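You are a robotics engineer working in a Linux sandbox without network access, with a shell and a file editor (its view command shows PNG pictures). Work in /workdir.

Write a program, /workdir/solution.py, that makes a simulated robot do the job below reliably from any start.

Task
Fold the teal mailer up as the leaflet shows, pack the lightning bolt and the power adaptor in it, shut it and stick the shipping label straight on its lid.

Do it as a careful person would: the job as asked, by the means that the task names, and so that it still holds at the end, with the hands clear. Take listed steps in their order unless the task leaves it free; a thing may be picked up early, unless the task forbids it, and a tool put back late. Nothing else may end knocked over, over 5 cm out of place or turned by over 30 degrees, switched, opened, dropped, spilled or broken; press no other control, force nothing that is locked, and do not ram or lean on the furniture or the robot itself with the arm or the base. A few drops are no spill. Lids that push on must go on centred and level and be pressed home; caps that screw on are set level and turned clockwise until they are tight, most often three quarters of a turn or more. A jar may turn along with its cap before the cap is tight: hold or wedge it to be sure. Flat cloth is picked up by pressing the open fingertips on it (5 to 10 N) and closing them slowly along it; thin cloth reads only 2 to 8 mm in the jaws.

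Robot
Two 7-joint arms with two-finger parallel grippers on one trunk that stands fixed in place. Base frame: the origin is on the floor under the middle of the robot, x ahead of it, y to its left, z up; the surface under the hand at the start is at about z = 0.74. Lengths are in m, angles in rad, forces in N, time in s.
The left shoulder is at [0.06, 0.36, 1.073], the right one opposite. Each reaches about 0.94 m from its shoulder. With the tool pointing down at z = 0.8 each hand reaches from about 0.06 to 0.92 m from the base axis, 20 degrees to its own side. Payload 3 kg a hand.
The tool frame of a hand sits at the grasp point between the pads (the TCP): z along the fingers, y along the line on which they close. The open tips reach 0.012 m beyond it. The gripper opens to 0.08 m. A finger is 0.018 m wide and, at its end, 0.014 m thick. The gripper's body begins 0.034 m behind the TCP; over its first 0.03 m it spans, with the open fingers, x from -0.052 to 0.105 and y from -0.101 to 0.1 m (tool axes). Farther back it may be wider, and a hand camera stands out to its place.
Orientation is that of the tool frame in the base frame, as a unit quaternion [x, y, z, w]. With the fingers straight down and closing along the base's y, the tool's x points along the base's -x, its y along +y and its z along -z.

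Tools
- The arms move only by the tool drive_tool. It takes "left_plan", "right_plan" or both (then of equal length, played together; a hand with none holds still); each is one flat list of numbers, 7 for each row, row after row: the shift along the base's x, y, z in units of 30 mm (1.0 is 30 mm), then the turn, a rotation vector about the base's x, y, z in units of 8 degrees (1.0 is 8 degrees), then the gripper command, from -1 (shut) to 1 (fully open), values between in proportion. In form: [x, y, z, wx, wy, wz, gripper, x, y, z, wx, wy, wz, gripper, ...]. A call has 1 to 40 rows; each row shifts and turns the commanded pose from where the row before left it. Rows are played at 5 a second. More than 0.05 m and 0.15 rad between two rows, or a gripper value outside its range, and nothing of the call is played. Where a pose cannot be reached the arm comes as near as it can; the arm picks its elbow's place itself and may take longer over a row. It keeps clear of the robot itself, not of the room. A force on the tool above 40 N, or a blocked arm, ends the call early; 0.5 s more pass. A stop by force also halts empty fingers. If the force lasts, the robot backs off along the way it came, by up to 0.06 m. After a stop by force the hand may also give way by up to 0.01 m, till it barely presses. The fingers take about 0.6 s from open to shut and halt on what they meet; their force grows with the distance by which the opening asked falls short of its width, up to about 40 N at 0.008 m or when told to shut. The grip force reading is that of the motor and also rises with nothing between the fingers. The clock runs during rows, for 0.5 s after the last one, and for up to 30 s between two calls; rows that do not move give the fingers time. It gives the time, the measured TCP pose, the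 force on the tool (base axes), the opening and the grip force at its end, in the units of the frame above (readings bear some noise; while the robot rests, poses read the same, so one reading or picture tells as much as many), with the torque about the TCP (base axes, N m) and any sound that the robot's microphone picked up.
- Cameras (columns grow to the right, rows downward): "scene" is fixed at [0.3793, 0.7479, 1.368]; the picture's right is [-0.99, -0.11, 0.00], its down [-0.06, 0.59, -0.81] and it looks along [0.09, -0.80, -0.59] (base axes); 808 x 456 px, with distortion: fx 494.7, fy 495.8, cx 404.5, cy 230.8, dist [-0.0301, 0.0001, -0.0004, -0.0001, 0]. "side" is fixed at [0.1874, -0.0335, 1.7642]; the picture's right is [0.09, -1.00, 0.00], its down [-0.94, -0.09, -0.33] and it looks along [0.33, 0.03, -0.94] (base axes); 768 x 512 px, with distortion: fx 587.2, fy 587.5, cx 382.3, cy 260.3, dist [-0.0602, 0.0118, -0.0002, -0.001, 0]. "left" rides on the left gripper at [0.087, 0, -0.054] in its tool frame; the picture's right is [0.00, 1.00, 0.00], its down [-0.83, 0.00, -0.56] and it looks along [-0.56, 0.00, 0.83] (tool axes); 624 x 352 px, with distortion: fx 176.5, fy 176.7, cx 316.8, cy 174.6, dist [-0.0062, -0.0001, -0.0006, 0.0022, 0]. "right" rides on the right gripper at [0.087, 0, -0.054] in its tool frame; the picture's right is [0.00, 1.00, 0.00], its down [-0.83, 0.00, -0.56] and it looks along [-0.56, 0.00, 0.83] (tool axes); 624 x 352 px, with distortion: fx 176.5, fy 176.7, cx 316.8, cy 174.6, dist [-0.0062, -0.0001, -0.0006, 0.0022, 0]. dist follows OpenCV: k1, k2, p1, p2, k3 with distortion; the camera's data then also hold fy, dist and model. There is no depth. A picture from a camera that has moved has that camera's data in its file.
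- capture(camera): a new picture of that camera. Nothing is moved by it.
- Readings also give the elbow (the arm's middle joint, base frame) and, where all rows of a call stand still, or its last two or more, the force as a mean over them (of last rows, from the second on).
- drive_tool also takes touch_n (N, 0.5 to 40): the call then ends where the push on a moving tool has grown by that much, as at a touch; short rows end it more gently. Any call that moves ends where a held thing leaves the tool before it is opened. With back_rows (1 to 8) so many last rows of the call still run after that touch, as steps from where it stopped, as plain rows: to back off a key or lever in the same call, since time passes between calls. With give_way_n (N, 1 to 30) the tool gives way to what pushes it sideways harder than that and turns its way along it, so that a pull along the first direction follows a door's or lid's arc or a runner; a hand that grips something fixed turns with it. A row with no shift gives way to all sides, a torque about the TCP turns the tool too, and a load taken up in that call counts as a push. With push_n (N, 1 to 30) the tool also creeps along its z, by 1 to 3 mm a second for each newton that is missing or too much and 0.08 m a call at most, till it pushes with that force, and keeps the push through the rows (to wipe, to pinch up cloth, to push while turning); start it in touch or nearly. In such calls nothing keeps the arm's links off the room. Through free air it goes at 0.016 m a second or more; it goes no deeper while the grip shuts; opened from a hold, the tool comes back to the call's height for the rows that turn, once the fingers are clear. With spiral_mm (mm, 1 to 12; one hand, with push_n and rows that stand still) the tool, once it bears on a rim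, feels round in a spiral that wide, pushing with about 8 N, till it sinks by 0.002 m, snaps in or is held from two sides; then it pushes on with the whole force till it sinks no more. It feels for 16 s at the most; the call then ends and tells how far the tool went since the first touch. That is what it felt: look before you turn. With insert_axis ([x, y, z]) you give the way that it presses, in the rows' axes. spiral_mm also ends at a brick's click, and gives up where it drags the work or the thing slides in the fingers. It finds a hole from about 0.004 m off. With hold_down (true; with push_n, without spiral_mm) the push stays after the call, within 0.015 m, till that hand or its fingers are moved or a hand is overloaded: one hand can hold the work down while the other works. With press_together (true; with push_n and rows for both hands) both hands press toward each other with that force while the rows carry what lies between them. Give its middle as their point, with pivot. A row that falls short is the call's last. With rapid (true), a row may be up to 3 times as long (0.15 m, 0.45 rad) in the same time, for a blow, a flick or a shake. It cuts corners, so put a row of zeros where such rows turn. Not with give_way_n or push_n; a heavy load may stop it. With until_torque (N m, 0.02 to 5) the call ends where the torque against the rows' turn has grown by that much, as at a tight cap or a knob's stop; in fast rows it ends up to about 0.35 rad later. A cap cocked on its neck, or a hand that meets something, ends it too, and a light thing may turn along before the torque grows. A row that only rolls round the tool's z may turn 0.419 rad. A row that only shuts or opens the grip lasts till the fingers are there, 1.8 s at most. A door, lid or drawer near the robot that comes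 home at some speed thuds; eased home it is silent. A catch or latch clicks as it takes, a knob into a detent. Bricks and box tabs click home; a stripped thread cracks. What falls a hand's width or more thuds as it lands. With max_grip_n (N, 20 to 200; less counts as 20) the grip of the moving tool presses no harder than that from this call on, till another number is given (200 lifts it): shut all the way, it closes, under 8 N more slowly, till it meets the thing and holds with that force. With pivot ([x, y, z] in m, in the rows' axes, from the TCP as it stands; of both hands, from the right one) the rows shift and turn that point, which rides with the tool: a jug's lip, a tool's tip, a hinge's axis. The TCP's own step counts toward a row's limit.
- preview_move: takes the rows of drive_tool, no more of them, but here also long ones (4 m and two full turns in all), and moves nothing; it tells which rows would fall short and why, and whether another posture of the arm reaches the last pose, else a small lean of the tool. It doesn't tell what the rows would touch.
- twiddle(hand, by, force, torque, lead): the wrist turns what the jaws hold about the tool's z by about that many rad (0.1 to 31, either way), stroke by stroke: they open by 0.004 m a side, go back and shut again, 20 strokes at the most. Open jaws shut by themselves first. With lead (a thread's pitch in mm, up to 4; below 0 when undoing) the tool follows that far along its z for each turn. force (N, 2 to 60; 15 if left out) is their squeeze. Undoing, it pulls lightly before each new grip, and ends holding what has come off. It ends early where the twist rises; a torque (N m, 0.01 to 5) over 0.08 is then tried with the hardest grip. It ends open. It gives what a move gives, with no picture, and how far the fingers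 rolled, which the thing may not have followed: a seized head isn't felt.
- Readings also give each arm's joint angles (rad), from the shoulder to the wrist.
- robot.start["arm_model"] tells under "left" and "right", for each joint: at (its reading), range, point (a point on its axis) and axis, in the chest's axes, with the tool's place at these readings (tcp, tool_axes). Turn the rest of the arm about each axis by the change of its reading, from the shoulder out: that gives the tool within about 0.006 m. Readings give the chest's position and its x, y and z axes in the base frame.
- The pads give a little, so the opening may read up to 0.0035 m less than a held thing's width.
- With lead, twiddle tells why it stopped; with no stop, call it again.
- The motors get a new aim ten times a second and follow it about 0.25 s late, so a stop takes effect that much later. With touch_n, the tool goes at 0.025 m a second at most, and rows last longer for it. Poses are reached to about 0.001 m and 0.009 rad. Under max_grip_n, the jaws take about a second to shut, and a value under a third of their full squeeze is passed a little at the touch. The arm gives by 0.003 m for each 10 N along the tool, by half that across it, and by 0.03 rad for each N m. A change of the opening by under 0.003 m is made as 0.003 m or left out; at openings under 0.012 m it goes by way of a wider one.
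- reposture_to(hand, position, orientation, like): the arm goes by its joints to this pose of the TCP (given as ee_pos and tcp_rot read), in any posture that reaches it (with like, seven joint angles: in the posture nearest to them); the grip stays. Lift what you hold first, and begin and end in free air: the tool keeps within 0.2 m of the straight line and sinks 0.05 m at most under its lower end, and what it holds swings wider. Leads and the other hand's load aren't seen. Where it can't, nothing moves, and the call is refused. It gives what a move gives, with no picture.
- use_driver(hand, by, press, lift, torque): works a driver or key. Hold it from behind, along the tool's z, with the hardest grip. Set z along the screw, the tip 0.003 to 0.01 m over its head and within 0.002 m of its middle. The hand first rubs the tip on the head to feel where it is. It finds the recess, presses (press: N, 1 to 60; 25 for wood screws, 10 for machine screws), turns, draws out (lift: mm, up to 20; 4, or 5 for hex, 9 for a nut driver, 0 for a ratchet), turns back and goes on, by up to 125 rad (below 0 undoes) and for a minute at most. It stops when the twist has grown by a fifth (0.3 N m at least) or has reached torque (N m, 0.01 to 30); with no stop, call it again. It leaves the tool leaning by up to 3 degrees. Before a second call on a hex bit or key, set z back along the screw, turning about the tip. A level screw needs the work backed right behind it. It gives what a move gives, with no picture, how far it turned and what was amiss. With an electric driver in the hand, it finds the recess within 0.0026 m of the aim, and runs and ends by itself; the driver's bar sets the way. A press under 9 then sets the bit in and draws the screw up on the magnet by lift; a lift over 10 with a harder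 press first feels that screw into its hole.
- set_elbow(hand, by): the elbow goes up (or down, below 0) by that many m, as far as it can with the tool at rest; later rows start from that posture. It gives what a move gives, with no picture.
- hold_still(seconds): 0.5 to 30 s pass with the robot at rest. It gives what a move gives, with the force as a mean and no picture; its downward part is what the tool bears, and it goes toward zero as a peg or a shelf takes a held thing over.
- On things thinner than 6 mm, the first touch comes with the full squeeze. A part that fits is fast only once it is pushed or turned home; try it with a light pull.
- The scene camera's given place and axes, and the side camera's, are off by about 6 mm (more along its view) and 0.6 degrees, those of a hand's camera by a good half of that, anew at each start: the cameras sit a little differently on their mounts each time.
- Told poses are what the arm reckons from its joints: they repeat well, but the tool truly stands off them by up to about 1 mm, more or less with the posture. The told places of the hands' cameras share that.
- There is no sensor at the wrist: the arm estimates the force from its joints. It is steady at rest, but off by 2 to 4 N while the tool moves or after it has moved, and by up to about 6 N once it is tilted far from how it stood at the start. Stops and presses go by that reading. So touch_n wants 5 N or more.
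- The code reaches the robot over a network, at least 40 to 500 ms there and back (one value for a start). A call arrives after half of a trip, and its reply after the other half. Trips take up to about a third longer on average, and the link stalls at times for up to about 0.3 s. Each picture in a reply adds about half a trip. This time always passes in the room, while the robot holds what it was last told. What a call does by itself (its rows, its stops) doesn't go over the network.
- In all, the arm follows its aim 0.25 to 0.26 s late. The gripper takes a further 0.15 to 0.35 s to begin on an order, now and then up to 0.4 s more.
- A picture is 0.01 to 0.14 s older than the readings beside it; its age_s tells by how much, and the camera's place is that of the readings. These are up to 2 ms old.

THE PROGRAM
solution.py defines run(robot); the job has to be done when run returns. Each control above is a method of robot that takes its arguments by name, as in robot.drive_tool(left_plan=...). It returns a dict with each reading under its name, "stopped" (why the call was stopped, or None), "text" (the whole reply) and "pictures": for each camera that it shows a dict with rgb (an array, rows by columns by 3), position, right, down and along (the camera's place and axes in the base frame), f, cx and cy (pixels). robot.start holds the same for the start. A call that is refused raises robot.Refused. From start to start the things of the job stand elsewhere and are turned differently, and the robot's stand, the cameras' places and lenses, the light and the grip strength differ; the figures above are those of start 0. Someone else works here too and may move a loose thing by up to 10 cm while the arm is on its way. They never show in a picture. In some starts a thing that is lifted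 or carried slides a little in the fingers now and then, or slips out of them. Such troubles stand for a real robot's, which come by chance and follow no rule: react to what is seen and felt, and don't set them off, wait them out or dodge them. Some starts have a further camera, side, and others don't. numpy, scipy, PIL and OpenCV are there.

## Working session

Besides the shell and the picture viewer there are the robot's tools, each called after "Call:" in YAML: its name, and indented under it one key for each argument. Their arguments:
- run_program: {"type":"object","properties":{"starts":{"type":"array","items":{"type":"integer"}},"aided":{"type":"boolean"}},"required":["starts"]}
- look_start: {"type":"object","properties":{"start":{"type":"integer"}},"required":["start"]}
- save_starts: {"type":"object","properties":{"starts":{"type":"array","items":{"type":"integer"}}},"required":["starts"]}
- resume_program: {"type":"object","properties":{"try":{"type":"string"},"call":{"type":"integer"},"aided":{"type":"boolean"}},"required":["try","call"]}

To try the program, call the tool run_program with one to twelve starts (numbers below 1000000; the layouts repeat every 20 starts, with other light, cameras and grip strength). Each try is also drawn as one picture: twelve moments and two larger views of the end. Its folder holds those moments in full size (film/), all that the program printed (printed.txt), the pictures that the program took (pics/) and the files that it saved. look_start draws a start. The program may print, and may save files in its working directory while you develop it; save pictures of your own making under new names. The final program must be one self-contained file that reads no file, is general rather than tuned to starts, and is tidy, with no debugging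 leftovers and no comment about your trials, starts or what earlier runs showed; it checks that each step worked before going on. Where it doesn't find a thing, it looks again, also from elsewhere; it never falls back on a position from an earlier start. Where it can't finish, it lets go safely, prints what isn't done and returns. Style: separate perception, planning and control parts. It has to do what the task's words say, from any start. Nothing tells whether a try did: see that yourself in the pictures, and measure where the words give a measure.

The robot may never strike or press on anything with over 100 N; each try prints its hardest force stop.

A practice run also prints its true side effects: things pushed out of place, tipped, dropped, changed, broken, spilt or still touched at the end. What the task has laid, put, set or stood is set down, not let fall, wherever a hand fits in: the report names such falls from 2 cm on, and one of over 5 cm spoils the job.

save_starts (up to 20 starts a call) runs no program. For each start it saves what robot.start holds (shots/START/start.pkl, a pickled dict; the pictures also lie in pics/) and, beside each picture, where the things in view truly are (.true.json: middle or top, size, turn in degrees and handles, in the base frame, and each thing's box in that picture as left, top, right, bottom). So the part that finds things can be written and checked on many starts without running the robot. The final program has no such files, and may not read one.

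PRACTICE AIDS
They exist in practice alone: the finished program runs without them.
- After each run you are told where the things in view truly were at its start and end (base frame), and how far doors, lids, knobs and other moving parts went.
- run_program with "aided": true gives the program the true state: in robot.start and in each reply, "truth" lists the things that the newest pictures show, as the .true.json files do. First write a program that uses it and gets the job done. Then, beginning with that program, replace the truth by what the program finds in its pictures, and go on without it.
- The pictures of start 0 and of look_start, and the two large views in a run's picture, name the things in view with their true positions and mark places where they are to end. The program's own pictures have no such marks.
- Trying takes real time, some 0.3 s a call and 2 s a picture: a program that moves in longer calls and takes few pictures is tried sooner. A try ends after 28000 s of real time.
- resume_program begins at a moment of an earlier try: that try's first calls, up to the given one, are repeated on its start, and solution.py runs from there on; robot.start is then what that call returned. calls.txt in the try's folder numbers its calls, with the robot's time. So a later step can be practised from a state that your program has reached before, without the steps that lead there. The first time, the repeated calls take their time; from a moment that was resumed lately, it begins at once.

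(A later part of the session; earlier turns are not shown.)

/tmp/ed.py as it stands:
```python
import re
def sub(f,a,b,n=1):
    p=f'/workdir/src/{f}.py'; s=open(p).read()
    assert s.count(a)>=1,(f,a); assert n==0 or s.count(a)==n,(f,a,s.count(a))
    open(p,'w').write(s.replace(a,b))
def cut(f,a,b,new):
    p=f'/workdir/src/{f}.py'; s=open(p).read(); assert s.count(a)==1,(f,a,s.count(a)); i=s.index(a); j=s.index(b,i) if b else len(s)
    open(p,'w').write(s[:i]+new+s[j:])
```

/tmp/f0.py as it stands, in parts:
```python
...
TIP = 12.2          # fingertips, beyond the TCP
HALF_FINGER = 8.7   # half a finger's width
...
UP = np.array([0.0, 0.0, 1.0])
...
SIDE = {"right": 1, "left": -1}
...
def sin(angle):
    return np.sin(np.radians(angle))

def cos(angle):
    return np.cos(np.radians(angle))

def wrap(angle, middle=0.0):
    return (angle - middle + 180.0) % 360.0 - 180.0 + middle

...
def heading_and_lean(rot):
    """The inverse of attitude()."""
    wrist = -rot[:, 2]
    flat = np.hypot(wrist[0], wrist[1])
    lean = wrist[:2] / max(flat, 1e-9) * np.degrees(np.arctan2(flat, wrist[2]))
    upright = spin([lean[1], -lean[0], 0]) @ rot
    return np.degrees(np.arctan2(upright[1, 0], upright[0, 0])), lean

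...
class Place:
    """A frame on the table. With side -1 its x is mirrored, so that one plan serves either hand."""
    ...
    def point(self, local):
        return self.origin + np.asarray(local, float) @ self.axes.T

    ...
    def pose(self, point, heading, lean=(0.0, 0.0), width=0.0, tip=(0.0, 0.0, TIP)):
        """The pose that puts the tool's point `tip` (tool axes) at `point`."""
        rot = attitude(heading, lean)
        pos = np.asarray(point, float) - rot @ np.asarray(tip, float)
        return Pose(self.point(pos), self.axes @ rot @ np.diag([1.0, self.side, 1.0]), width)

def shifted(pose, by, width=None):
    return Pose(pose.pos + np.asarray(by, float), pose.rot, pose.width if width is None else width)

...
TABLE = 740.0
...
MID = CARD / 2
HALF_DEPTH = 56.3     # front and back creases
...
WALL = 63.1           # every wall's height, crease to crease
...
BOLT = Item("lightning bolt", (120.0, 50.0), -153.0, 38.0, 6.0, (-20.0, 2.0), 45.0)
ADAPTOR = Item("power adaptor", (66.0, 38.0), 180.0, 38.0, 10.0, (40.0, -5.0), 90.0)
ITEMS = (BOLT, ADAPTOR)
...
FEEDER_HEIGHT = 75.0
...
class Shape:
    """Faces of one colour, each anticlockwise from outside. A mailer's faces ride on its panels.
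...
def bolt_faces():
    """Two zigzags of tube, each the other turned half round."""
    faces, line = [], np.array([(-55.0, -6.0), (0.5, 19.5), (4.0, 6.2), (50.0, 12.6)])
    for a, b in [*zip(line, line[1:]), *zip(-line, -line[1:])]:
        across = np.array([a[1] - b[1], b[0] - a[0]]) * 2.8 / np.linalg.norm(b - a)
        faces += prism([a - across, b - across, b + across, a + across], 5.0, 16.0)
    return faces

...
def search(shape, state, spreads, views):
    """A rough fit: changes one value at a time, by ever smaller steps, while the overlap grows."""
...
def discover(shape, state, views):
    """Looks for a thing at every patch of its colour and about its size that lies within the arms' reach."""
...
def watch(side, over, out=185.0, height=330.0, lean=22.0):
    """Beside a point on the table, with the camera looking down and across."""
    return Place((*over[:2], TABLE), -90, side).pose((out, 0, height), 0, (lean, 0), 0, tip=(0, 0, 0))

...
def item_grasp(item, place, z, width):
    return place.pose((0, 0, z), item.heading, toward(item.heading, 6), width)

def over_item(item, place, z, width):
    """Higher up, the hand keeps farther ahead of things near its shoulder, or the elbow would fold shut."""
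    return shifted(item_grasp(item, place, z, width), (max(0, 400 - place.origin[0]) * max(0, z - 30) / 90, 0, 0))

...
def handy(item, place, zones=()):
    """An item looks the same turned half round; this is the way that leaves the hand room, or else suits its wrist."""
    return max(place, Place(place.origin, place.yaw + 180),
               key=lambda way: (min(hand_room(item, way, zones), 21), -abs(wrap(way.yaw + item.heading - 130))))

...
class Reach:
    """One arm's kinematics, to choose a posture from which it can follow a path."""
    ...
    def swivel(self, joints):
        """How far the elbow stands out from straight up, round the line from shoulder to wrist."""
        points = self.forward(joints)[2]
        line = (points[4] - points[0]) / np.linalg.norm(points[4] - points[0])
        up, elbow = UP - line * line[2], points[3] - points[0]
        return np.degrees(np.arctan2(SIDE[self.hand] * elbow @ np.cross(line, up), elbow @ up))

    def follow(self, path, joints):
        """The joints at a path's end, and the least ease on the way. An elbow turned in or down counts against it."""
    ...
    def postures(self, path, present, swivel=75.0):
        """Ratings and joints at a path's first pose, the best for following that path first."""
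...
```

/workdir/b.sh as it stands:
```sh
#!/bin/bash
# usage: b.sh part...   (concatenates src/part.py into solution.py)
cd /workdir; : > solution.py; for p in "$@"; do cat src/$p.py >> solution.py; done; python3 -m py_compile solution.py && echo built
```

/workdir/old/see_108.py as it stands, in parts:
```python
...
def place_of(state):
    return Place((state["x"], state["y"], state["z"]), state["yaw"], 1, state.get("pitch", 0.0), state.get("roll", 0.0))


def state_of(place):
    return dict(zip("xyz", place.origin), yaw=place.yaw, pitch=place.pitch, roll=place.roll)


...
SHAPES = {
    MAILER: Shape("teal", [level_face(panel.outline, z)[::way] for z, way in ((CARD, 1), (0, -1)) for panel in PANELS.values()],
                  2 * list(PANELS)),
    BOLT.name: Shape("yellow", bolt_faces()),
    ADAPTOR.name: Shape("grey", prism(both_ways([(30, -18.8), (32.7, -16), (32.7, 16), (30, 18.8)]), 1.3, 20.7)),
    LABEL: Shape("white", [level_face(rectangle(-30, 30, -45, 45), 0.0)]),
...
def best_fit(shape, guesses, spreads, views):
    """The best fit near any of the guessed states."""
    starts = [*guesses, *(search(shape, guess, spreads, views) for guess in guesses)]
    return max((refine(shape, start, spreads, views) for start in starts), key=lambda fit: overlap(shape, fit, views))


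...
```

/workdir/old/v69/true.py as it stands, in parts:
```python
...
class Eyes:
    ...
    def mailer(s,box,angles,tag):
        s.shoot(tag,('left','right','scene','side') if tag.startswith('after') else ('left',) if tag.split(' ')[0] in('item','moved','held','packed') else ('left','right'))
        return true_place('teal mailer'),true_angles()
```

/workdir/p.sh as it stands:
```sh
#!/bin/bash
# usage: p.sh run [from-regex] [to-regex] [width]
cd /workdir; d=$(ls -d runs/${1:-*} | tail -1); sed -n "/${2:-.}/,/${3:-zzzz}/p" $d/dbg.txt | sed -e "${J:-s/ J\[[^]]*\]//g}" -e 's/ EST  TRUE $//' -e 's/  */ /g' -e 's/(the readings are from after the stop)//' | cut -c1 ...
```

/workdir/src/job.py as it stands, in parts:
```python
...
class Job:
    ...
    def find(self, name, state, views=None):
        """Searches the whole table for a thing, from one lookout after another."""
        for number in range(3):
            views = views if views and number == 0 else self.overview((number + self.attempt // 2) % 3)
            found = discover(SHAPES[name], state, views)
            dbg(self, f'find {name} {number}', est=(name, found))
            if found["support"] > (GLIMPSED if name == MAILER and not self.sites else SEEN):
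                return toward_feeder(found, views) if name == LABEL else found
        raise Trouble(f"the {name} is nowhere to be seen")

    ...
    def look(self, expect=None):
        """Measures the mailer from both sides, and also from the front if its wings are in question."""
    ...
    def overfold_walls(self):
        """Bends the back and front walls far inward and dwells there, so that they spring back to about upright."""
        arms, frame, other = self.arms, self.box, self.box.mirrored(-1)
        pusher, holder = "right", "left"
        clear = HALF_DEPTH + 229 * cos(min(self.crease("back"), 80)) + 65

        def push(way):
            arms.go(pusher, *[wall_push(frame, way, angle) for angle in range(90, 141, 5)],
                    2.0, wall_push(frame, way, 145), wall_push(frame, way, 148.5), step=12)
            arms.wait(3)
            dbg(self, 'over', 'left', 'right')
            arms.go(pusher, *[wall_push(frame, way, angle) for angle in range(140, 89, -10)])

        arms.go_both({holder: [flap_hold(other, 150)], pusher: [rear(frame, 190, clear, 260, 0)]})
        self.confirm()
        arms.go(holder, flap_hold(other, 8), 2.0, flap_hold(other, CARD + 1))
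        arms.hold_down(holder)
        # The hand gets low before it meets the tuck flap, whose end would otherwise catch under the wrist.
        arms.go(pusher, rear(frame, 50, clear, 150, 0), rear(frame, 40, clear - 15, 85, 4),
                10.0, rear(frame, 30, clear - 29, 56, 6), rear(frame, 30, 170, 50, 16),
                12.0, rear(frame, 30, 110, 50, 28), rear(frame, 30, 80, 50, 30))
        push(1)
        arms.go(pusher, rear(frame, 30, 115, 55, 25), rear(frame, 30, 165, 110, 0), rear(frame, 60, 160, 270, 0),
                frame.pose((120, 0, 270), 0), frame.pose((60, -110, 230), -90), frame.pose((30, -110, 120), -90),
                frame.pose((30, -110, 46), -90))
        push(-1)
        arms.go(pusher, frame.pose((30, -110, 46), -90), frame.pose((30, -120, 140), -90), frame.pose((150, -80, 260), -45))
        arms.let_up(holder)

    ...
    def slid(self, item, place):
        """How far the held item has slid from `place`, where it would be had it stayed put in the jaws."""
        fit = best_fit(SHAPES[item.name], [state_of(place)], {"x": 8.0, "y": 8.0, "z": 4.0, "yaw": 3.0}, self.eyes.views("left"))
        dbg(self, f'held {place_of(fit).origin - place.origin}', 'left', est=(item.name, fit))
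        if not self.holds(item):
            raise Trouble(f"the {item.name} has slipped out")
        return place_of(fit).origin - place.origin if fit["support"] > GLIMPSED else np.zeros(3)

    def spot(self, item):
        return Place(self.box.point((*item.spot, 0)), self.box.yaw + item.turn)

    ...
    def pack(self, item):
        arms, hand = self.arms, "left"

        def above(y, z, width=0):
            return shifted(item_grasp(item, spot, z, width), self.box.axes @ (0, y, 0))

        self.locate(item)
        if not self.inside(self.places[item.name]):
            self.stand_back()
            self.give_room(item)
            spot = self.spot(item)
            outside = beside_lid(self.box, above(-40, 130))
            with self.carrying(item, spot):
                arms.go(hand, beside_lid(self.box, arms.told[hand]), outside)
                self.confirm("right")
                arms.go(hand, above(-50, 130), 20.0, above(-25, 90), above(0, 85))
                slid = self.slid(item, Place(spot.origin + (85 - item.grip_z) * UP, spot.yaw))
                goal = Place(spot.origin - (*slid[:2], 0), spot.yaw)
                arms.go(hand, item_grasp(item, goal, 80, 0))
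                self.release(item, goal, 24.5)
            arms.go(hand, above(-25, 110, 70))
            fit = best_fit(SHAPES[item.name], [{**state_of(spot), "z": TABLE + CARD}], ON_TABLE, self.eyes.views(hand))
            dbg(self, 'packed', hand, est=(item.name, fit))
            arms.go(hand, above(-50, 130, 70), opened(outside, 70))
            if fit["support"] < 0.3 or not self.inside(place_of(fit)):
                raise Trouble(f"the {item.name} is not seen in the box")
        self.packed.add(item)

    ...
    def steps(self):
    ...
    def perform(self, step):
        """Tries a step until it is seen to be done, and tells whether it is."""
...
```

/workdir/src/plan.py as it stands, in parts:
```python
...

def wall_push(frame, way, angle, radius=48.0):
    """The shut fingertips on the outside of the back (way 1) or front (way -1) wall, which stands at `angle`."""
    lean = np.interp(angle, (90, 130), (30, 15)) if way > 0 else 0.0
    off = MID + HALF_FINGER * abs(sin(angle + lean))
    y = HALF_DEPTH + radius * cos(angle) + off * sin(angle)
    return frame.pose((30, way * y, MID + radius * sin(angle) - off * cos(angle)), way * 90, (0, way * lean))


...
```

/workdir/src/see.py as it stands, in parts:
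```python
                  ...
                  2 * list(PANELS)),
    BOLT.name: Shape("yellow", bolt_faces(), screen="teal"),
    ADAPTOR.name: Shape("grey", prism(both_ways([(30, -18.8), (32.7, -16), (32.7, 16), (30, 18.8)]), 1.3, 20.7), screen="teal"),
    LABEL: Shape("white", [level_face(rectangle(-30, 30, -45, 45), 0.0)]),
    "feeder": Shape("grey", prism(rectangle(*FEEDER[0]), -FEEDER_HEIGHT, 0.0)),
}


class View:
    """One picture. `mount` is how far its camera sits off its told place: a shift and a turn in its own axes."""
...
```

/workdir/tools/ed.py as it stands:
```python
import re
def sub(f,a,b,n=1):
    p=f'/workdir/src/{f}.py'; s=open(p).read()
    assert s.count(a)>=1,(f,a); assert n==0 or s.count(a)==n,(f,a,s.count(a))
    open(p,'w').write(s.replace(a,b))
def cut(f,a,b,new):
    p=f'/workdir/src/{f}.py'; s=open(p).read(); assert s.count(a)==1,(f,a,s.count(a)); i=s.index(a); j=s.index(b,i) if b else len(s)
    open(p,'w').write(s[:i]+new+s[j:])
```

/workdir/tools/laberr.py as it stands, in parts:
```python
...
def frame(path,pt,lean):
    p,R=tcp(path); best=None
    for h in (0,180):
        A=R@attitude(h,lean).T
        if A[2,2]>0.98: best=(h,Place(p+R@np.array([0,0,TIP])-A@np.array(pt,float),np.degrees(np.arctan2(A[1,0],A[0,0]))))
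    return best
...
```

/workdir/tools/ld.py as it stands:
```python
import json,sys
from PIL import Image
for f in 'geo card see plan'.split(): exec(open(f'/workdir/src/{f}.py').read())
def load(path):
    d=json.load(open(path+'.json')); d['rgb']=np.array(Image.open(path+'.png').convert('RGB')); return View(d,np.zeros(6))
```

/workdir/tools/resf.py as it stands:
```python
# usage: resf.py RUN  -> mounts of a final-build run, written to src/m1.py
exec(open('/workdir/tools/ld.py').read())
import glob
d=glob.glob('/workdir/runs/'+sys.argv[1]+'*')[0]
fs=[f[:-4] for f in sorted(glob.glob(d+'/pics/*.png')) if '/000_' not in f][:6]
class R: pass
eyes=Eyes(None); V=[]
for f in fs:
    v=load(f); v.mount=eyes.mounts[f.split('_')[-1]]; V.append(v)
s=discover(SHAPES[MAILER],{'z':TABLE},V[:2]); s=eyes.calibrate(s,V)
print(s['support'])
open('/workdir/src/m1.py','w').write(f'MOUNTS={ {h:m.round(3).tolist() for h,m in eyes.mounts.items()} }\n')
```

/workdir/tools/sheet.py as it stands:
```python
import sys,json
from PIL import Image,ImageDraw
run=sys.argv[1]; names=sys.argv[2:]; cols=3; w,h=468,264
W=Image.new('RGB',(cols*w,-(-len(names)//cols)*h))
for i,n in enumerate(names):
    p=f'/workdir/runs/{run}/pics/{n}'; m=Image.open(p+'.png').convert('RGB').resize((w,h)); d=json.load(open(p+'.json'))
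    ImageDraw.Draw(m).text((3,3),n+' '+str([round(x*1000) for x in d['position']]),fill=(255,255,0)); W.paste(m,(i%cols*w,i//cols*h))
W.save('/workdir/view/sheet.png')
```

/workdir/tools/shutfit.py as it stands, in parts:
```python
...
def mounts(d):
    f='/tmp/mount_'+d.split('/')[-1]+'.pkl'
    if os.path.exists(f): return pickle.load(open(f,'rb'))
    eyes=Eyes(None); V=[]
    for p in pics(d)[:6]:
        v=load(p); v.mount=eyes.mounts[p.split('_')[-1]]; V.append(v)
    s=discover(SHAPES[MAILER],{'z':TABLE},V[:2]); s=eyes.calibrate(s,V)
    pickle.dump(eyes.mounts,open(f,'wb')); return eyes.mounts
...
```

Call:
resume_program:
  try: "109_start507"
  call: 288
  aided: true

```text
start 507: the program ran to its end; ended at 585 s after 24 calls; force stops 0; side effects: none; picture: runs/111_start507/film.png
truly, at the start (base frame, m): teal mailer middle [0.513, 0.171, 0.741], turned -54.0 degrees; lightning bolt middle [0.641, 0.442, 0.748], turned -55.0 degrees; teal mailer inside top [0.516, 0.173, 0.743], turned -54.0 degrees; power adaptor middle [0.487, 0.374, 0.751], turned -126.0 degrees; shipping label middle [0.555, -0.231, 0.815], turned -89.0 degrees; teal mailer right inner wall middle [0.627, 0.014, 0.741], turned to 0.0 degrees (shut 90.0, open 0.0); teal mailer right wall top middle [0.607, 0.042, 0.741], turned to 0.0 degrees (shut 90.0, open 0.0); teal mailer right outer wall middle [0.586, 0.07, 0.741], turned to -0.0 degrees (shut 90.0, open 0.0); teal mailer right front ear middle [0.51, 0.027, 0.741], turned to -0.0 degrees (shut 90.0, open 0.0); teal mailer left lid wing middle [0.592, 0.359, 0.741], turned to 0.0 degrees (shut 90.0, open 0.0); teal mailer left back ear middle [0.515, 0.315, 0.741], turned to 0.0 degrees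 (shut 90.0, open 0.0); teal mailer right back ear middle [0.651, 0.129, 0.741], turned to 0.0 degrees (shut 90.0, open 0.0); teal mailer left inner wall middle [0.399, 0.328, 0.741], turned to 0.0 degrees (shut 90.0, open 0.0); label feeder middle [0.593, -0.231, 0.777], turned -89.0 degrees; teal mailer left wall top middle [0.419, 0.3, 0.741], turned to 0.0 degrees (shut 90.0, open 0.0); teal mailer left outer wall middle [0.439, 0.272, 0.741], turned to -0.0 degrees (shut 90.0, open 0.0)
truly, at the end (base frame, m): teal mailer middle [0.505, 0.0, 0.741], turned -74.0 degrees; lightning bolt middle [0.501, 0.019, 0.751], turned -24.0 degrees; teal mailer inside top [0.508, 0.001, 0.743], turned -74.0 degrees; power adaptor middle [0.51, -0.023, 0.756], turned 0.0 degrees; shipping label middle [0.555, -0.231, 0.815], turned -89.0 degrees; teal mailer lid middle [0.557, 0.015, 0.859], turned to 3.4 degrees (shut 90.0, open 0.0); teal mailer right wall top middle [0.529, -0.087, 0.805], turned to 89.3 degrees (shut 90.0, open 0.0); teal mailer front wall middle [0.45, -0.016, 0.773], turned to 89.3 degrees (shut 90.0, open 0.0); teal mailer back wall middle [0.559, 0.015, 0.773], turned to 89.3 degrees (shut 90.0, open 0.0); teal mailer right inner wall middle [0.528, -0.083, 0.774], turned to 90.0 degrees (shut 90.0, open 0.0); teal mailer right outer wall middle [0.53, -0.09, 0.773], turned to 89.6 degrees (shut 90.0, open 0.0); teal mailer right front ear middle [0.499, -0.095, 0.772], turned to 89.5 degrees (shut 90.0, open 0.0); teal mailer right back ear middle [0.56, -0.078, 0.772], turned to 89.5 degrees (shut 90.0, open 0.0); teal mailer right lid wing middle [0.586, -0.086, 0.86], turned to -0.4 degrees (shut 90.0, open 0.0); teal mailer left wall top middle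 [0.48, 0.087, 0.805], turned to 88.4 degrees (shut 90.0, open 0.0); teal mailer tuck flap middle [0.554, 0.014, 0.942], turned to -0.4 degrees (shut 90.0, open 0.0)
truly, parts that move: teal mailer right inner wall turns from 90 (shut) to 0 (open) degrees: 0 at the start, -0.2 to 106.5 on the way, 90 at the end; teal mailer right wall top turns from 90 (shut) to 0 (open) degrees: 0 at the start, -0.5 to 98.6 on the way, 89.3 at the end; teal mailer right outer wall turns from 90 (shut) to 0 (open) degrees: -0 at the start, -2.4 to 90.4 on the way, 89.6 at the end; teal mailer right front ear turns from 90 (shut) to 0 (open) degrees: -0 at the start, -18.2 to 143.6 on the way, 89.5 at the end; teal mailer left lid wing turns from 90 (shut) to 0 (open) degrees: 0 at the start, -0.4 to 0 on the way, -0.2 at the end; teal mailer left back ear turns from 90 (shut) to 0 (open) degrees: 0 at the start, -14.4 to 152.8 on the way, 89.5 at the end; teal mailer right back ear turns from 90 (shut) to 0 (open) degrees: 0 at the start, -14.4 to 151.5 on the way, 89.5 at the end; teal mailer left inner wall turns from 90 (shut) to 0 (open) degrees: 0 at the start, 0 to 121.9 on the way, 91 at the end
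clock: 573.6
left_ee_pos: [0.5102, -0.0212, 0.7778]
left_tcp_rot: [-0.001, 0.999, -0.001, 0.051]
left_contact_force: [0.1, 0.3, 1.6]
left_moment: [0.1, -0.16, -0.25]
left_grip_width: 0.0372
left_grip_force: 39.8
left_joint angles: [-0.295, 1.063, 1.045, 1.986, -1.36, 0.92, 1.52]
left_elbow: [0.364, 
start [510.2 -21.2 777.8] 37.2 [0.1 0.3 1.6] [-0.3  1.1  1.   2.  -1.4  0.9  1.5] [([0.504, 0.0, 0.742], -74.0, 1), ([0.51, -0.022, 0.761], 0.0, 1)]
open [510.2 -21.6 778. ] 45.2 [0.1 0.3 2.1] [-0.3  1.1  1.   2.  -1.4  0.9  1.5] [([0.504, 0.0, 0.742], -74.0, 0), ([0.51, -0.023, 0.756], 0.0, 7)]
up [510.1 -21.8 784. ] 45.2 [0.5 1.7 1.1] [-0.3  1.1  1.1  2.  -1.3  0.9  1.5] [([0.505, 0.0, 0.742], -74.0, 0), ([0.51, -0.023, 0.756], 0.0, 7)]
up [509.8 -21.7 793.7] 45.2 [ 1.   1.3 -0.4] [-0.3  1.   1.1  2.  -1.3  0.9  1.5] [([0.505, 0.0, 0.741], -74.0, 0), ([0.51, -0.023, 0.756], 0.0, 7)]
up [510.4 -21.8 803.1] 45.2 [ 0.2  2.5 -0.2] [-0.3  1.   1.1  2.  -1.3  0.9  1.5] [([0.505, 0.0, 0.741], -74.0, 0), ([0.51, -0.023, 0.756], 0.0, 7)]
up [509.8 -22.2 813.9] 45.2 [0.9 2.3 0.6] [-0.3  1.   1.1  2.  -1.3  1.   1.5] [([0.505, 0.0, 0.741], -74.0, 0), ([0.51, -0.023, 0.756], 0.0, 7)]
up [510.3 -21.9 823.3] 45.2 [0.9 1.9 0.4] [-0.3  1.   1.1  2.  -1.3  1.   1.5] [([0.505, 0.0, 0.741], -74.0, 0), ([0.51, -0.023, 0.756], 0.0, 7)]
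up [510.1 -22.  833.7] 45.2 [3.  2.6 1.4] [-0.4  1.   1.1  2.  -1.3  1.   1.5] [([0.505, 0.0, 0.741], -74.0, 0), ([0.51, -0.023, 0.756], 0.0, 7)]
```

```bash
cd /workdir; cat > tools/held.py <<'P'
exec(open('/workdir/tools/ld.py').read())
import glob,re
if len(sys.argv)>2: exec(open('/workdir/old/see_108.py').read())
for d in sorted(glob.glob('/workdir/runs/'+sys.argv[1]+'*')):
  out=d[-8:]
  for p in sorted(glob.glob(d+'/pics/*_left.json')):
    j=json.load(open(p)); pos=np.array(j['position'])*1000
    if abs(pos[2]-883)<6 and 330<pos[0]<480 and abs(pos[1])<150:
        v=load(p[:-5]); R=np.array([j['right'],j['down'],j['along']])
        T=np.array([[0,1,0],[-0.83,0,-0.56],[-0.56,0,0.83]]); rot=R.T@T; tcp=pos-rot@np.array([87,0,-54.]); tip=tcp+rot@(0,0,TIP)
        h,_=heading_and_lean(rot); item=ADAPTOR if abs(wrap(h-180))<9 else BOLT
        place=Place(tip-item.grip_z*UP,h-item.heading)
        f=best_fit(SHAPES[item.name],[state_of(place)],{"x":8.,"y":8.,"z":4.,"yaw":3.},[v])
        out+=f" | {p[-13:-10]} {item.name[:5]} {(place_of(f).origin-place.origin).round()} {f['support']:.2f}"
  print(out)
P
python3 tools/held.py 109; echo; python3 tools/held.py 109 old; python3 tools/held.py 104
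```

```text
start501 | 291 light [-4. -1.  0.] 0.53 | 329 power [-43. -14.  37.] 0.03
start503 | 276 light [1. 2. 5.] 0.56 | 313 power [-38.   2.  44.] 0.15
start504 | 311 light [-4.  1.  1.] 0.57 | 353 power [-43.   5.  30.] 0.26
start506 | 305 light [ 1. -4. -5.] 0.48 | 343 power [-46.  -3.  45.] 0.12
start507 | 292 light [-1. -0.  3.] 0.60 | 330 power [-36.   8.  36.] 0.27
start508 | 336 light [ 6. -1. -4.] 0.59 | 374 power [-19.   5.  20.] 0.28
start511 | 318 light [ 3.  0. -3.] 0.63 | 356 power [-38.   5.  44.] 0.10
start514 | 325 light [-1. -1. -5.] 0.59 | 362 power [-43.  11.  31.] 0.12
start515 | 300 light [ 4. -0. -4.] 0.64 | 338 power [-38.   4.  41.] 0.21
start516 | 299 light [ 1. -3. -2.] 0.58 | 337 power [-37.   2.  40.] 0.09

start501 | 291 light [ 0. -4. -4.] 0.60 | 329 power [-2. -4. -3.] 0.65
start503 | 276 light [3. 1. 5.] 0.56 | 313 power [-0.  2.  5.] 0.50
start504 | 311 light [-4.  1.  1.] 0.57 | 353 power [-4. -1.  1.] 0.46
start506 | 305 light [ 3. -5. -6.] 0.64 | 343 power [ 5. -3. -5.] 0.62
start507 | 292 light [-1. -0.  3.] 0.60 | 330 power [-3. -0.  1.] 0.62
start508 | 336 light [ 6. -1. -4.] 0.59 | 374 power [ 3.  0. -3.] 0.49
start511 | 318 light [ 3.  0. -3.] 0.63 | 356 power [-4.  0. -0.] 0.52
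start514 | 325 light [-0. -1. -5.] 0.60 | 362 power [-2. -2. -4.] 0.58
start515 | 300 light [ 4. -0. -4.] 0.65 | 338 power [ 4.  2. -3.] 0.52
start516 | 299 light [ 1. -3. -2.] 0.60 | 337 power [-1. -1. -2.] 0.63
start400 | 301 light [-1. -3.  1.] 0.53 | 342 power [-35.  -4.  26.] 0.14
start402 | 114 light [ 53. -84.  15.] 0.00 | 137 light [ 52. -82.  15.] 0.00 | 355 light [ 3. -1. -4.] 0.63 | 397 power [-40.   2.  27.] 0.12
start405 | 299 light [ 1. -1. -8.] 0.50 | 344 power [-34.  11.  32.] 0.09
start409 | 292 light [-3.  1. -2.] 0.59 | 334 power [-47.  13.  32.] 0.16
start410 | 317 light [ 3. -2. -6.] 0.61 | 360 power [-43.   9.  40.] 0.18
start412 | 407 light [ 3.  0. -8.] 0.61 | 444 power [-14.  -2.  10.] 0.50
start413 | 355 light [-1. -1.  0.] 0.60 | 397 power [-44.  12.  45.] 0.11
start414 | 319 light [ 0.  0. -0.] 0.63
start415 | 333 light [-5. -2. -6.] 0.59 | 371 power [-45.  -6.  45.] 0.22
start418 | 284 light [-2.  3. -3.] 0.54 | 326 power [-28.  -4.  29.] 0.12
```

```bash
cd /workdir; cat > /tmp/e6.py <<'P'
exec(open('tools/ed.py').read())
sub('see','''Shape("yellow", bolt_faces(), screen="teal"),''','''Shape("yellow", bolt_faces()),''')
sub('see','''1.3, 20.7), screen="teal"),''','''1.3, 20.7)),''')
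sub('see','''-FEEDER_HEIGHT, 0.0)),
}
''','''-FEEDER_HEIGHT, 0.0)),
}
# When the whole table is searched, the goods may be partly behind the mailer.
SOUGHT = {**SHAPES, **{item.name: Shape(SHAPES[item.name].colour, SHAPES[item.name].faces, screen="teal") for item in ITEMS}}
''')
sub('job','discover(SHAPES[name], state, views)','discover(SOUGHT[name], state, views)')
sub('job','''goal = Place(spot.origin - (*slid[:2], 0), spot.yaw)''','''goal = Place(spot.origin - (*np.clip(slid[:2], -12, 12), 0), spot.yaw)   # farther, the hand would meet the lid''')
P
python3 /tmp/e6.py; python3 tools/held.py 109 | head -5; grep -h "held" runs/0[6-9]*/dbg.txt runs/10*/dbg.txt | python3 -c "
import sys,re,numpy as np
V=[np.array(list(map(float,re.search(r'held \[([^]]*)\]',l)[1].split()))) for l in sys.stdin if 'held [' in l]
print(len(V),np.sort([np.abs(v[:2]).max() for v in V])[-12:])"; ./p.sh 110_start508 'making room' 'raising the front' 220; ls runs/109_start508/pics | grep png | tr '\n' ' ' | sed 's/.png//g' | cut -c1-700
```

```text
start501 | 291 light [ 0. -4. -4.] 0.60 | 329 power [-2. -4. -3.] 0.65
start503 | 276 light [3. 1. 5.] 0.56 | 313 power [-0.  2.  5.] 0.50
start504 | 311 light [-4.  1.  1.] 0.57 | 353 power [-4. -1.  1.] 0.46
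start506 | 305 light [ 3. -5. -6.] 0.64 | 343 power [ 5. -3. -5.] 0.62
start507 | 292 light [-1. -0.  3.] 0.60 | 330 power [-3. -0.  1.] 0.62
68 [5.  5.1 5.1 5.4 5.6 5.7 6.1 6.3 6.3 6.5 7.  8.6]
17 #15 ==== making room 0:
25 #19 find power adaptor 0: sup 0.92 at(378,354,-35) err(0.2,-0.5,-0.9)
25 #19 power adaptor to [640. 400. 740.] 0.0:
36 #24 hover 110: sup 0.86 at(380,354,-34) err(1.6,-0.5,0.2)
39 #27 hover 40: sup 0.70 at(380,355,-33) err(1.8,-0.3,0.8)
45 #30 gripped: l[-234.9 -105.8 22.4] w37.4 F[ 2.5 -1.6 -1. ] box[0. 0. 1.] -95/0 
52 #34 low: l[-304.4 149.1 23.2] w37.4 F[ 1. -0.6 -1.9] box[0. 0. 1.] -95/0 
62 #41 look: sup 1.00 at(462,110,-95) err(-0.4,0.4,-0.4)
62 #41 ==== raising the front wall 0:
000_left 000_right 000_scene 000_side 003_right 004_left 011_right 012_left 015_right 016_left 020_right 021_left 028_left 037_right 038_left 042_right 043_left 050_left 053_left 069_right 070_left 075_right 076_left 089_right 090_left 099_right 100_left 108_right 109_left 118_left 135_right 136_left 143_right 144_left 147_right 148_left 166_right 167_left 171_right 172_left 189_right 190_left 195_right 196_left 215_left 246_right 247_left 252_right 253_left 268_right 307_right 308_left 311_right 312_left 315_right 316_left 323_left 326_left 333_right 336_left 344_left 349_right 350_left 353_right 354_left 360_left 363_left 371_right 374_left 382_left 386_right 387_left 392_right 393_left 40
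```

```bash
cd /workdir; J='s/xx//' ./p.sh 110_start508 'making room' 'raising the front' 220 | grep gripped; J='s/xx//' ./p.sh 107_start410 'packing the light' 'packing the power' 260 | grep -E 'gripped|TROUBLE'; python3 - <<'P'
import pickle
L=pickle.load(open('/workdir/runs/107_start410/log.pkl','rb'))
for i in range(238,246):
    n,k,r=L[i]; print(i,n,r.get('left_ee_pos'),r.get('left_joint angles'),r.get('left_elbow'),[l for l in r.get('text','').split('\n') if 'short' in l or 'body' in l or 'reach' in l])
print(L[0][2]['arm_model']['left']['range'])
P
awk 'NR>=112 && NR<=140' runs/109_start508/calls.txt | tr '\n' ';'; python3 tools/sheet.py 109_start508 143_right 144_left 147_right 148_left 166_right 167_left
```

```text
45 #30 gripped: l[-234.9 -105.8 22.4] w37.4 F[ 2.5 -1.6 -1. ] J[ 0.1 0.3 -0.3 2.8 -1.1 -0.2 0.2] box[0. 0. 1.] -95/0 
531 #245 TROUBLE a hand fell short of its pose: l[-335.5 -117.6 88.2] w69.8 F[ 0.2 -0.9 1.3] J[-2. 0.2 1.8 3. -0.7 0.2 -0.6] r[184.6 1.7 330.4] w0.0 F[ 2.3 -0.1 0.6] J[-1.3 1.4 1.9 2.4 -1. 1.3 -0.4] box[-1. -0. 1.] -90/0 b=89 f=89 l=3
574 #269 gripped: l[-333.9 -164.1 17.8] w40.0 F[ 1.5 -0. 2.4] J[ 0.1 0.3 0.2 2.8 2.2 0. -3. ] box[-1. -0. 1.] -90/0 b=89 f=89 l=3
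238 drive_tool [0.4748, 0.1978, 1.0708] [-1.45, 1.253, 1.948, 2.435, -0.885, 1.234, -0.572] [0.1713, 0.639, 1.2009] []
239 drive_tool [0.4761, 0.1965, 1.071] [-1.443, 1.248, 1.946, 2.429, -0.883, 1.232, -0.567] [0.1729, 0.638, 1.202] []
240 drive_tool [0.4395, 0.3471, 0.9131] [-1.84, 1.117, 1.695, 2.705, -1.236, 1.114, -0.201] [0.0649, 0.651, 1.2199] []
241 drive_tool [0.3894, 0.3467, 0.8627] [-2.025, 0.492, 1.752, 2.909, -0.942, 0.48, -0.407] [0.0731, 0.5181, 1.3588] []
242 hold_still [0.3895, 0.3467, 0.8628] [-2.025, 0.494, 1.752, 2.908, -0.941, 0.483, -0.408] [0.0728, 0.5191, 1.3581] []
243 capture None None None []
244 drive_tool [0.3561, 0.3466, 0.8282] [-2.042, 0.206, 1.798, 3.032, -0.668, 0.162, -0.609] [0.1109, 0.4379, 1.3859] ["left hand out of reach, approached as far as the arm can: row 2 (row 2: the arm would meet the robot's body; short by 0.018 m and 0.0 rad)"]
245 drive_tool [0.3559, 0.3468, 0.8308] [-2.077, 0.222, 1.824, 3.032, -0.693, 0.18, -0.597] [0.1059, 0.442, 1.3859] []
[[-2.86234, 2.86234], [-1.72788, 1.72788], [-2.86234, 2.86234], [0.10472, 3.03687], [-2.86234, 2.86234], [-0.57596, 3.12414], [-3.64774, 2.07694]]
112 193.5 s drive_tool;113 195.8 s drive_tool;114 198.2 s drive_tool;115 204.0 s reposture_to;116 205.1 s hold_still;117 205.1 s capture;118 205.2 s capture;119 209.8 s drive_tool;120 210.8 s hold_still;121 210.9 s capture;122 211.0 s capture;123 212.9 s drive_tool;124 215.1 s drive_tool;125 220.3 s drive_tool;126 224.2 s drive_tool;127 227.8 s hold_still;128 229.5 s drive_tool;129 238.0 s drive_tool;130 239.2 s drive_tool;131 240.6 s drive_tool;132 242.3 s drive_tool;133 243.7 s drive_tool;134 245.2 s drive_tool;135 249.6 s drive_tool;136 250.6 s hold_still;137 250.7 s capture;138 250.8 s capture;139 254.7 s drive_tool;140 255.8 s hold_still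;
```

View /workdir/view/sheet.png

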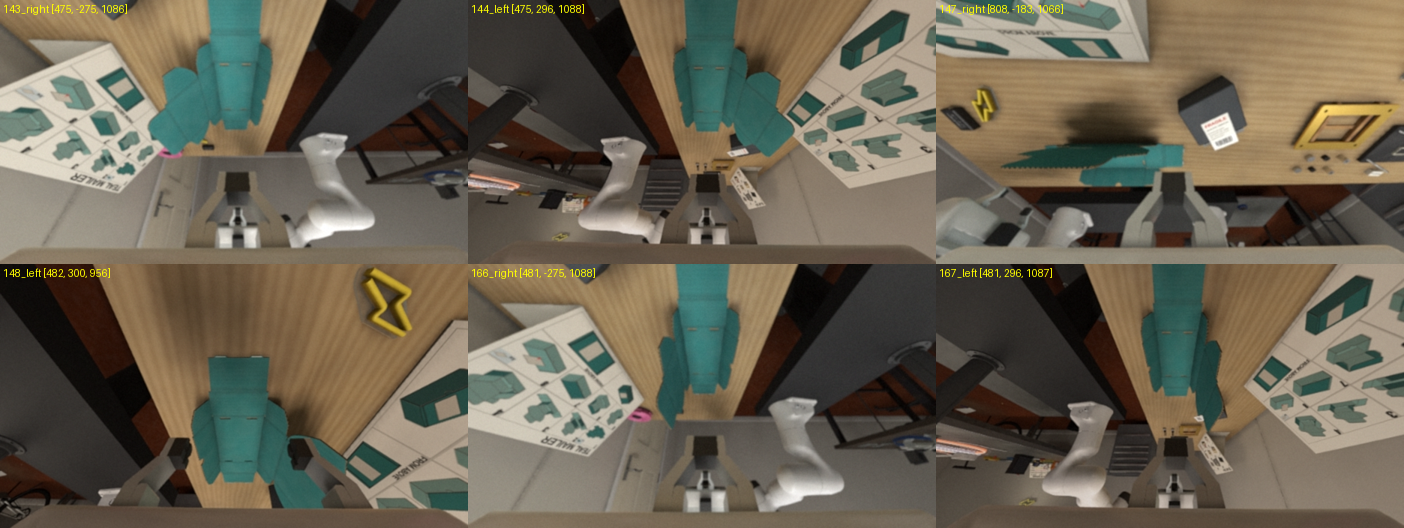

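```bash
cd /workdir; cat > /tmp/po.py <<'P'
exec(open('/workdir/tools/ld.py').read())
import pickle
np.set_printoptions(precision=1,suppress=True,linewidth=200)
L=pickle.load(open('/workdir/runs/107_start410/log.pkl','rb')); R=Reach(L[0][2],'left')
box=Place((475,10,TABLE),-90); present=np.array([-1.45,1.253,1.948,2.435,-0.885,1.234,-0.572])
for item,xy,yaw,locked in ((BOLT,(310,346),-87,1),(ADAPTOR,(378,355),-34,0),(ADAPTOR,(320,276),20,0),(ADAPTOR,(325,440),60,1),(BOLT,(399,246),169,0),(ADAPTOR,(425,298),0,0)):
    place=handy(item,Place((*xy,TABLE),yaw)); goal=Place(box.point((*item.spot,0)),box.yaw+item.turn) if locked else handy(item,Place((640,400,TABLE),0))
    over=over_item(item,place,160,70)
    path=[watch(-1,box.origin),over,item_grasp(item,place,30,70),over_item(item,goal,130,0),item_grasp(item,goal,6,0)]
    print(item.name,xy,wrap(place.yaw+item.heading,130))
    for sw in (75,10):
        for r,j in R.postures(path,present,sw)[:4]:
            print('  ',sw,f'{r:.3f}',j,f'swivel {R.swivel(j):.0f}','at pick',R.follow(path[:3],j)[0].round(2), np.round(R.follow(path[:3],j)[0][3],2))
P
python3 /tmp/po.py
```

```text
lightning bolt (310, 346) 120.0
   75 0.143 [-1.4  1.3  1.9  2.4 -0.9  1.2 -0.6] swivel 75 at pick [-2.   1.   1.2  3.  -1.8  0.9 -0.1] 2.99
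   75 0.128 [ 1.6 -1.  -1.2  2.5 -0.7  1.1 -0.7] swivel 58 at pick [ 1.5 -0.5 -2.   3.  -1.8  0.4  0.1] 2.96
   75 0.092 [-1.6  0.9  2.   2.5 -0.6  1.  -0.8] swivel 55 at pick [-1.5  0.4  1.   2.9 -1.7  0.2  0.1] 2.94
   75 0.041 [-1.3  1.5  2.   2.4 -1.1  1.5 -0.4] swivel 92 at pick [-2.1  1.4  1.1  3.  -1.9  1.2 -0.2] 3.02
   10 0.096 [ 1.6 -1.  -1.2  2.5 -0.7  1.1 -0.7] swivel 58 at pick [ 1.5 -0.5 -2.   3.  -1.8  0.4  0.1] 2.96
   10 0.078 [-1.4  1.3  1.9  2.4 -0.9  1.2 -0.6] swivel 75 at pick [-2.   1.   1.2  3.  -1.8  0.9 -0.1] 2.99
   10 0.067 [-1.6  0.9  2.   2.5 -0.6  1.  -0.8] swivel 55 at pick [-1.5  0.4  1.   2.9 -1.7  0.2  0.1] 2.94
   10 -0.005 [-0.  -0.4  0.3  2.5  0.6  1.  -1.6] swivel -6 at pick [ 0.1  0.2  0.3  2.9  1.8  0.  -2.5] 2.91
power adaptor (378, 355) 146.0
   75 0.230 [-1.4  1.3  1.9  2.4 -0.9  1.2 -0.6] swivel 75 at pick [-1.7  0.9  1.2  2.8 -1.7  0.8  0.5] 2.82
   75 0.183 [-1.3  1.5  2.   2.4 -1.1  1.5 -0.4] swivel 92 at pick [-1.9  1.4  1.2  2.8 -1.9  1.2  0.3] 2.84
   75 0.174 [ 1.9 -1.7 -1.1  2.4 -1.2  1.6 -0.4] swivel 101 at pick [ 1.1 -1.6 -1.9  2.9 -1.9  1.4  0.3] 2.85
   75 0.115 [ 1.6 -1.  -1.2  2.5 -0.7  1.1 -0.7] swivel 58 at pick [ 2.  -0.4 -2.3  2.8 -1.5  0.2  0.5] 2.8
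   10 0.165 [-1.4  1.3  1.9  2.4 -0.9  1.2 -0.6] swivel 75 at pick [-1.7  0.9  1.2  2.8 -1.7  0.8  0.5] 2.82
   10 0.118 [-1.3  1.5  2.   2.4 -1.1  1.5 -0.4] swivel 92 at pick [-1.9  1.4  1.2  2.8 -1.9  1.2  0.3] 2.84
   10 0.109 [ 1.9 -1.7 -1.1  2.4 -1.2  1.6 -0.4] swivel 101 at pick [ 1.1 -1.6 -1.9  2.9 -1.9  1.4  0.3] 2.85
   10 0.083 [ 1.6 -1.  -1.2  2.5 -0.7  1.1 -0.7] swivel 58 at pick [ 2.  -0.4 -2.3  2.8 -1.5  0.2  0.5] 2.8
power adaptor (320, 276) 200.0
   75 0.183 [-1.3  1.5  2.   2.4 -1.1  1.5 -0.4] swivel 92 at pick [-1.6  1.1  1.3  3.  -1.9  1.   1.8] 2.95
   75 0.133 [ 1.9 -1.7 -1.1  2.4 -1.2  1.6 -0.4] swivel 101 at pick [ 1.5 -1.3 -1.9  3.  -2.   1.3  1.7] 2.97
   75 0.106 [-1.4  1.3  1.9  2.4 -0.9  1.2 -0.6] swivel 75 at pick [-1.1  0.4  1.   2.9 -1.7  0.3  2. ] 2.9
   75 -0.020 [ 1.6 -1.  -1.2  2.5 -0.7  1.1 -0.7] swivel 58 at pick [ 1.1  0.3 -0.9  3.  -0.8 -0.2  1.4] 3.04
   10 0.118 [-1.3  1.5  2.   2.4 -1.1  1.5 -0.4] swivel 92 at pick [-1.6  1.1  1.3  3.  -1.9  1.   1.8] 2.95
   10 0.068 [ 1.9 -1.7 -1.1  2.4 -1.2  1.6 -0.4] swivel 101 at pick [ 1.5 -1.3 -1.9  3.  -2.   1.3  1.7] 2.97
   10 0.042 [-1.4  1.3  1.9  2.4 -0.9  1.2 -0.6] swivel 75 at pick [-1.1  0.4  1.   2.9 -1.7  0.3  2. ] 2.9
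   10 -0.019 [ 0.6 -0.4 -0.4  2.5  0.3  0.9 -1.5] swivel 8 at pick [-0.3  0.2  0.3  2.9 -1.8  0.1  2.1] 2.87
power adaptor (325, 440) 60.0
   75 0.230 [-1.4  1.3  1.9  2.4 -0.9  1.2 -0.6] swivel 75 at pick [-2.3  1.4  1.3  2.9 -1.7  1.3 -1.5] 2.87
   75 0.183 [ 1.6 -1.  -1.2  2.5 -0.7  1.1 -0.7] swivel 58 at pick [ 1.  -1.1 -1.9  2.9 -1.6  1.  -1.5] 2.87
   75 0.183 [-1.3  1.5  2.   2.4 -1.1  1.5 -0.4] swivel 92 at pick [-2.4  1.6  1.2  2.9 -1.8  1.6 -1.6] 2.89
   75 0.180 [-1.6  0.9  2.   2.5 -0.6  1.  -0.8] swivel 55 at pick [-2.1  1.   1.3  2.9 -1.6  0.9 -1.5] 2.87
   10 0.165 [-1.4  1.3  1.9  2.4 -0.9  1.2 -0.6] swivel 75 at pick [-2.3  1.4  1.3  2.9 -1.7  1.3 -1.5] 2.87
   10 0.155 [-1.6  0.9  2.   2.5 -0.6  1.  -0.8] swivel 55 at pick [-2.1  1.   1.3  2.9 -1.6  0.9 -1.5] 2.87
   10 0.152 [ 1.6 -1.  -1.2  2.5 -0.7  1.1 -0.7] swivel 58 at pick [ 1.  -1.1 -1.9  2.9 -1.6  1.  -1.5] 2.87
   10 0.118 [-1.3  1.5  2.   2.4 -1.1  1.5 -0.4] swivel 92 at pick [-2.4  1.6  1.2  2.9 -1.8  1.6 -1.6] 2.89
lightning bolt (399, 246) 196.0
   75 0.183 [-1.3  1.5  2.   2.4 -1.1  1.5 -0.4] swivel 92 at pick [-1.3  1.1  1.3  2.7 -1.8  1.   1.7] 2.72
   75 0.174 [ 1.9 -1.7 -1.1  2.4 -1.2  1.6 -0.4] swivel 101 at pick [ 1.8 -1.3 -1.9  2.7 -1.8  1.2  1.6] 2.73
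   75 0.165 [-1.4  1.3  1.9  2.4 -0.9  1.2 -0.6] swivel 75 at pick [-0.8  0.4  0.9  2.7 -1.5  0.3  1.7] 2.71
   75 0.067 [ 1.4 -0.8 -1.1  2.5 -0.4  0.9 -0.9] swivel 43 at pick [ 0.7  0.2 -0.3  2.9  0.  -0.   0.6] 2.87
   10 0.118 [-1.3  1.5  2.   2.4 -1.1  1.5 -0.4] swivel 92 at pick [-1.3  1.1  1.3  2.7 -1.8  1.   1.7] 2.72
   10 0.109 [ 1.9 -1.7 -1.1  2.4 -1.2  1.6 -0.4] swivel 101 at pick [ 1.8 -1.3 -1.9  2.7 -1.8  1.2  1.6] 2.73
   10 0.101 [-1.4  1.3  1.9  2.4 -0.9  1.2 -0.6] swivel 75 at pick [-0.8  0.4  0.9  2.7 -1.5  0.3  1.7] 2.71
   10 0.098 [ 2.8  0.4 -2.6  2.5  0.7  1.1 -1.7] swivel -15 at pick [ 1.3  0.4 -0.7  2.7  1.3  0.1 -0.3] 2.73
power adaptor (425, 298) 180.0
   75 0.230 [-1.4  1.3  1.9  2.4 -0.9  1.2 -0.6] swivel 75 at pick [-1.2  0.6  1.1  2.7 -1.6  0.5  1.3] 2.68
   75 0.183 [-1.3  1.5  2.   2.4 -1.1  1.5 -0.4] swivel 92 at pick [-1.5  1.2  1.3  2.7 -1.8  1.1  1.2] 2.69
   75 0.174 [ 1.9 -1.7 -1.1  2.4 -1.2  1.6 -0.4] swivel 101 at pick [ 1.6 -1.4 -1.9  2.7 -1.9  1.3  1.1] 2.71
   75 0.056 [ 1.6 -1.  -1.2  2.5 -0.7  1.1 -0.7] swivel 58 at pick [ 0.6  0.3 -0.2  2.8  1.   0.  -0.6] 2.75
   10 0.165 [-1.4  1.3  1.9  2.4 -0.9  1.2 -0.6] swivel 75 at pick [-1.2  0.6  1.1  2.7 -1.6  0.5  1.3] 2.68
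   10 0.118 [-1.3  1.5  2.   2.4 -1.1  1.5 -0.4] swivel 92 at pick [-1.5  1.2  1.3  2.7 -1.8  1.1  1.2] 2.69
   10 0.109 [ 1.9 -1.7 -1.1  2.4 -1.2  1.6 -0.4] swivel 101 at pick [ 1.6 -1.4 -1.9  2.7 -1.9  1.3  1.1] 2.71
   10 0.098 [ 0.6 -0.4 -0.4  2.5  0.3  0.9 -1.5] swivel 8 at pick [ 0.2  0.2 -0.1  2.8 -0.3 -0.1  0.4] 2.83
```

```bash
cd /workdir; cat > /tmp/e7.py <<'P'
exec(open('tools/ed.py').read())
sub('plan','''def wall_push(frame, way, angle''','''def front_nudge(frame, angle):
    """The shut fingertips against the front wall's free edge. They rise with it, or it would jam against them."""
    return frame.pose((30, -HALF_DEPTH - WALL * cos(angle) - MID - HALF_FINGER, WALL * sin(angle) - 14), -90)


def wall_push(frame, way, angle''')
sub('job','''frame.pose((60, -110, 230), -90), frame.pose((30, -110, 120), -90),
                frame.pose((30, -110, 46), -90))
''','''frame.pose((60, -110, 230), -90), shifted(front_nudge(frame, 40), 90 * UP),
                25.0, *[front_nudge(frame, angle) for angle in range(40, 86, 5)])
''')
P
python3 /tmp/e7.py; sed -n '/def overfold_walls/,/---- the sides/p' src/job.py; cat > src/t8.py <<'P'

def run(robot):
    job=Job(Spy(robot))
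    try:
        job.edge=300; job.mailer={'x':475.0,'y':10.0,'z':TABLE,'yaw':-90.0,'front':60.0,'back':57.0}
        for h in SIDE: job.eyes.mounts[h][:]=MOUNTS[h]
        job.sites=True; job.look({'front':60.0,'back':57.0})
        step=[s for s in job.steps() if s.name.startswith('standing')][0]; job.perform(step)
    except Exception: print("CRASH"); dbg(job,"CRASH "+traceback.format_exc()[-400:])
    finally:
        pickle.dump(LOG,open('log.pkl','wb'))
P
python3 tools/resf.py 109_start508; ./b.sh geo card see plan ctl job dev m1 t8
```

```text
    def overfold_walls(self):
        """Bends the back and front walls far inward and dwells there, so that they spring back to about upright."""
        arms, frame, other = self.arms, self.box, self.box.mirrored(-1)
        pusher, holder = "right", "left"
        clear = HALF_DEPTH + 229 * cos(min(self.crease("back"), 80)) + 65

        def push(way):
            arms.go(pusher, *[wall_push(frame, way, angle) for angle in range(90, 141, 5)],
                    2.0, wall_push(frame, way, 145), wall_push(frame, way, 148.5), step=12)
            arms.wait(3)
            dbg(self, 'over', 'left', 'right')
            arms.go(pusher, *[wall_push(frame, way, angle) for angle in range(140, 89, -10)])

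        arms.go_both({holder: [flap_hold(other, 150)], pusher: [rear(frame, 190, clear, 260, 0)]})
        self.confirm()
        arms.go(holder, flap_hold(other, 8), 2.0, flap_hold(other, CARD + 1))
        arms.hold_down(holder)
        # The hand gets low before it meets the tuck flap, whose end would otherwise catch under the wrist.
        arms.go(pusher, rear(frame, 50, clear, 150, 0), rear(frame, 40, clear - 15, 85, 4),
                10.0, rear(frame, 30, clear - 29, 56, 6), rear(frame, 30, 170, 50, 16),
                12.0, rear(frame, 30, 110, 50, 28), rear(frame, 30, 80, 50, 30))
        push(1)
        arms.go(pusher, rear(frame, 30, 115, 55, 25), rear(frame, 30, 165, 110, 0), rear(frame, 60, 160, 270, 0),
                frame.pose((120, 0, 270), 0), frame.pose((60, -110, 230), -90), shifted(front_nudge(frame, 40), 90 * UP),
                25.0, *[front_nudge(frame, angle) for angle in range(40, 86, 5)])
        push(-1)
        arms.go(pusher, frame.pose((30, -110, 46), -90), frame.pose((30, -120, 140), -90), frame.pose((150, -80, 260), -45))
        arms.let_up(holder)

    # ---- the sides
0.9636752136752137
built
```

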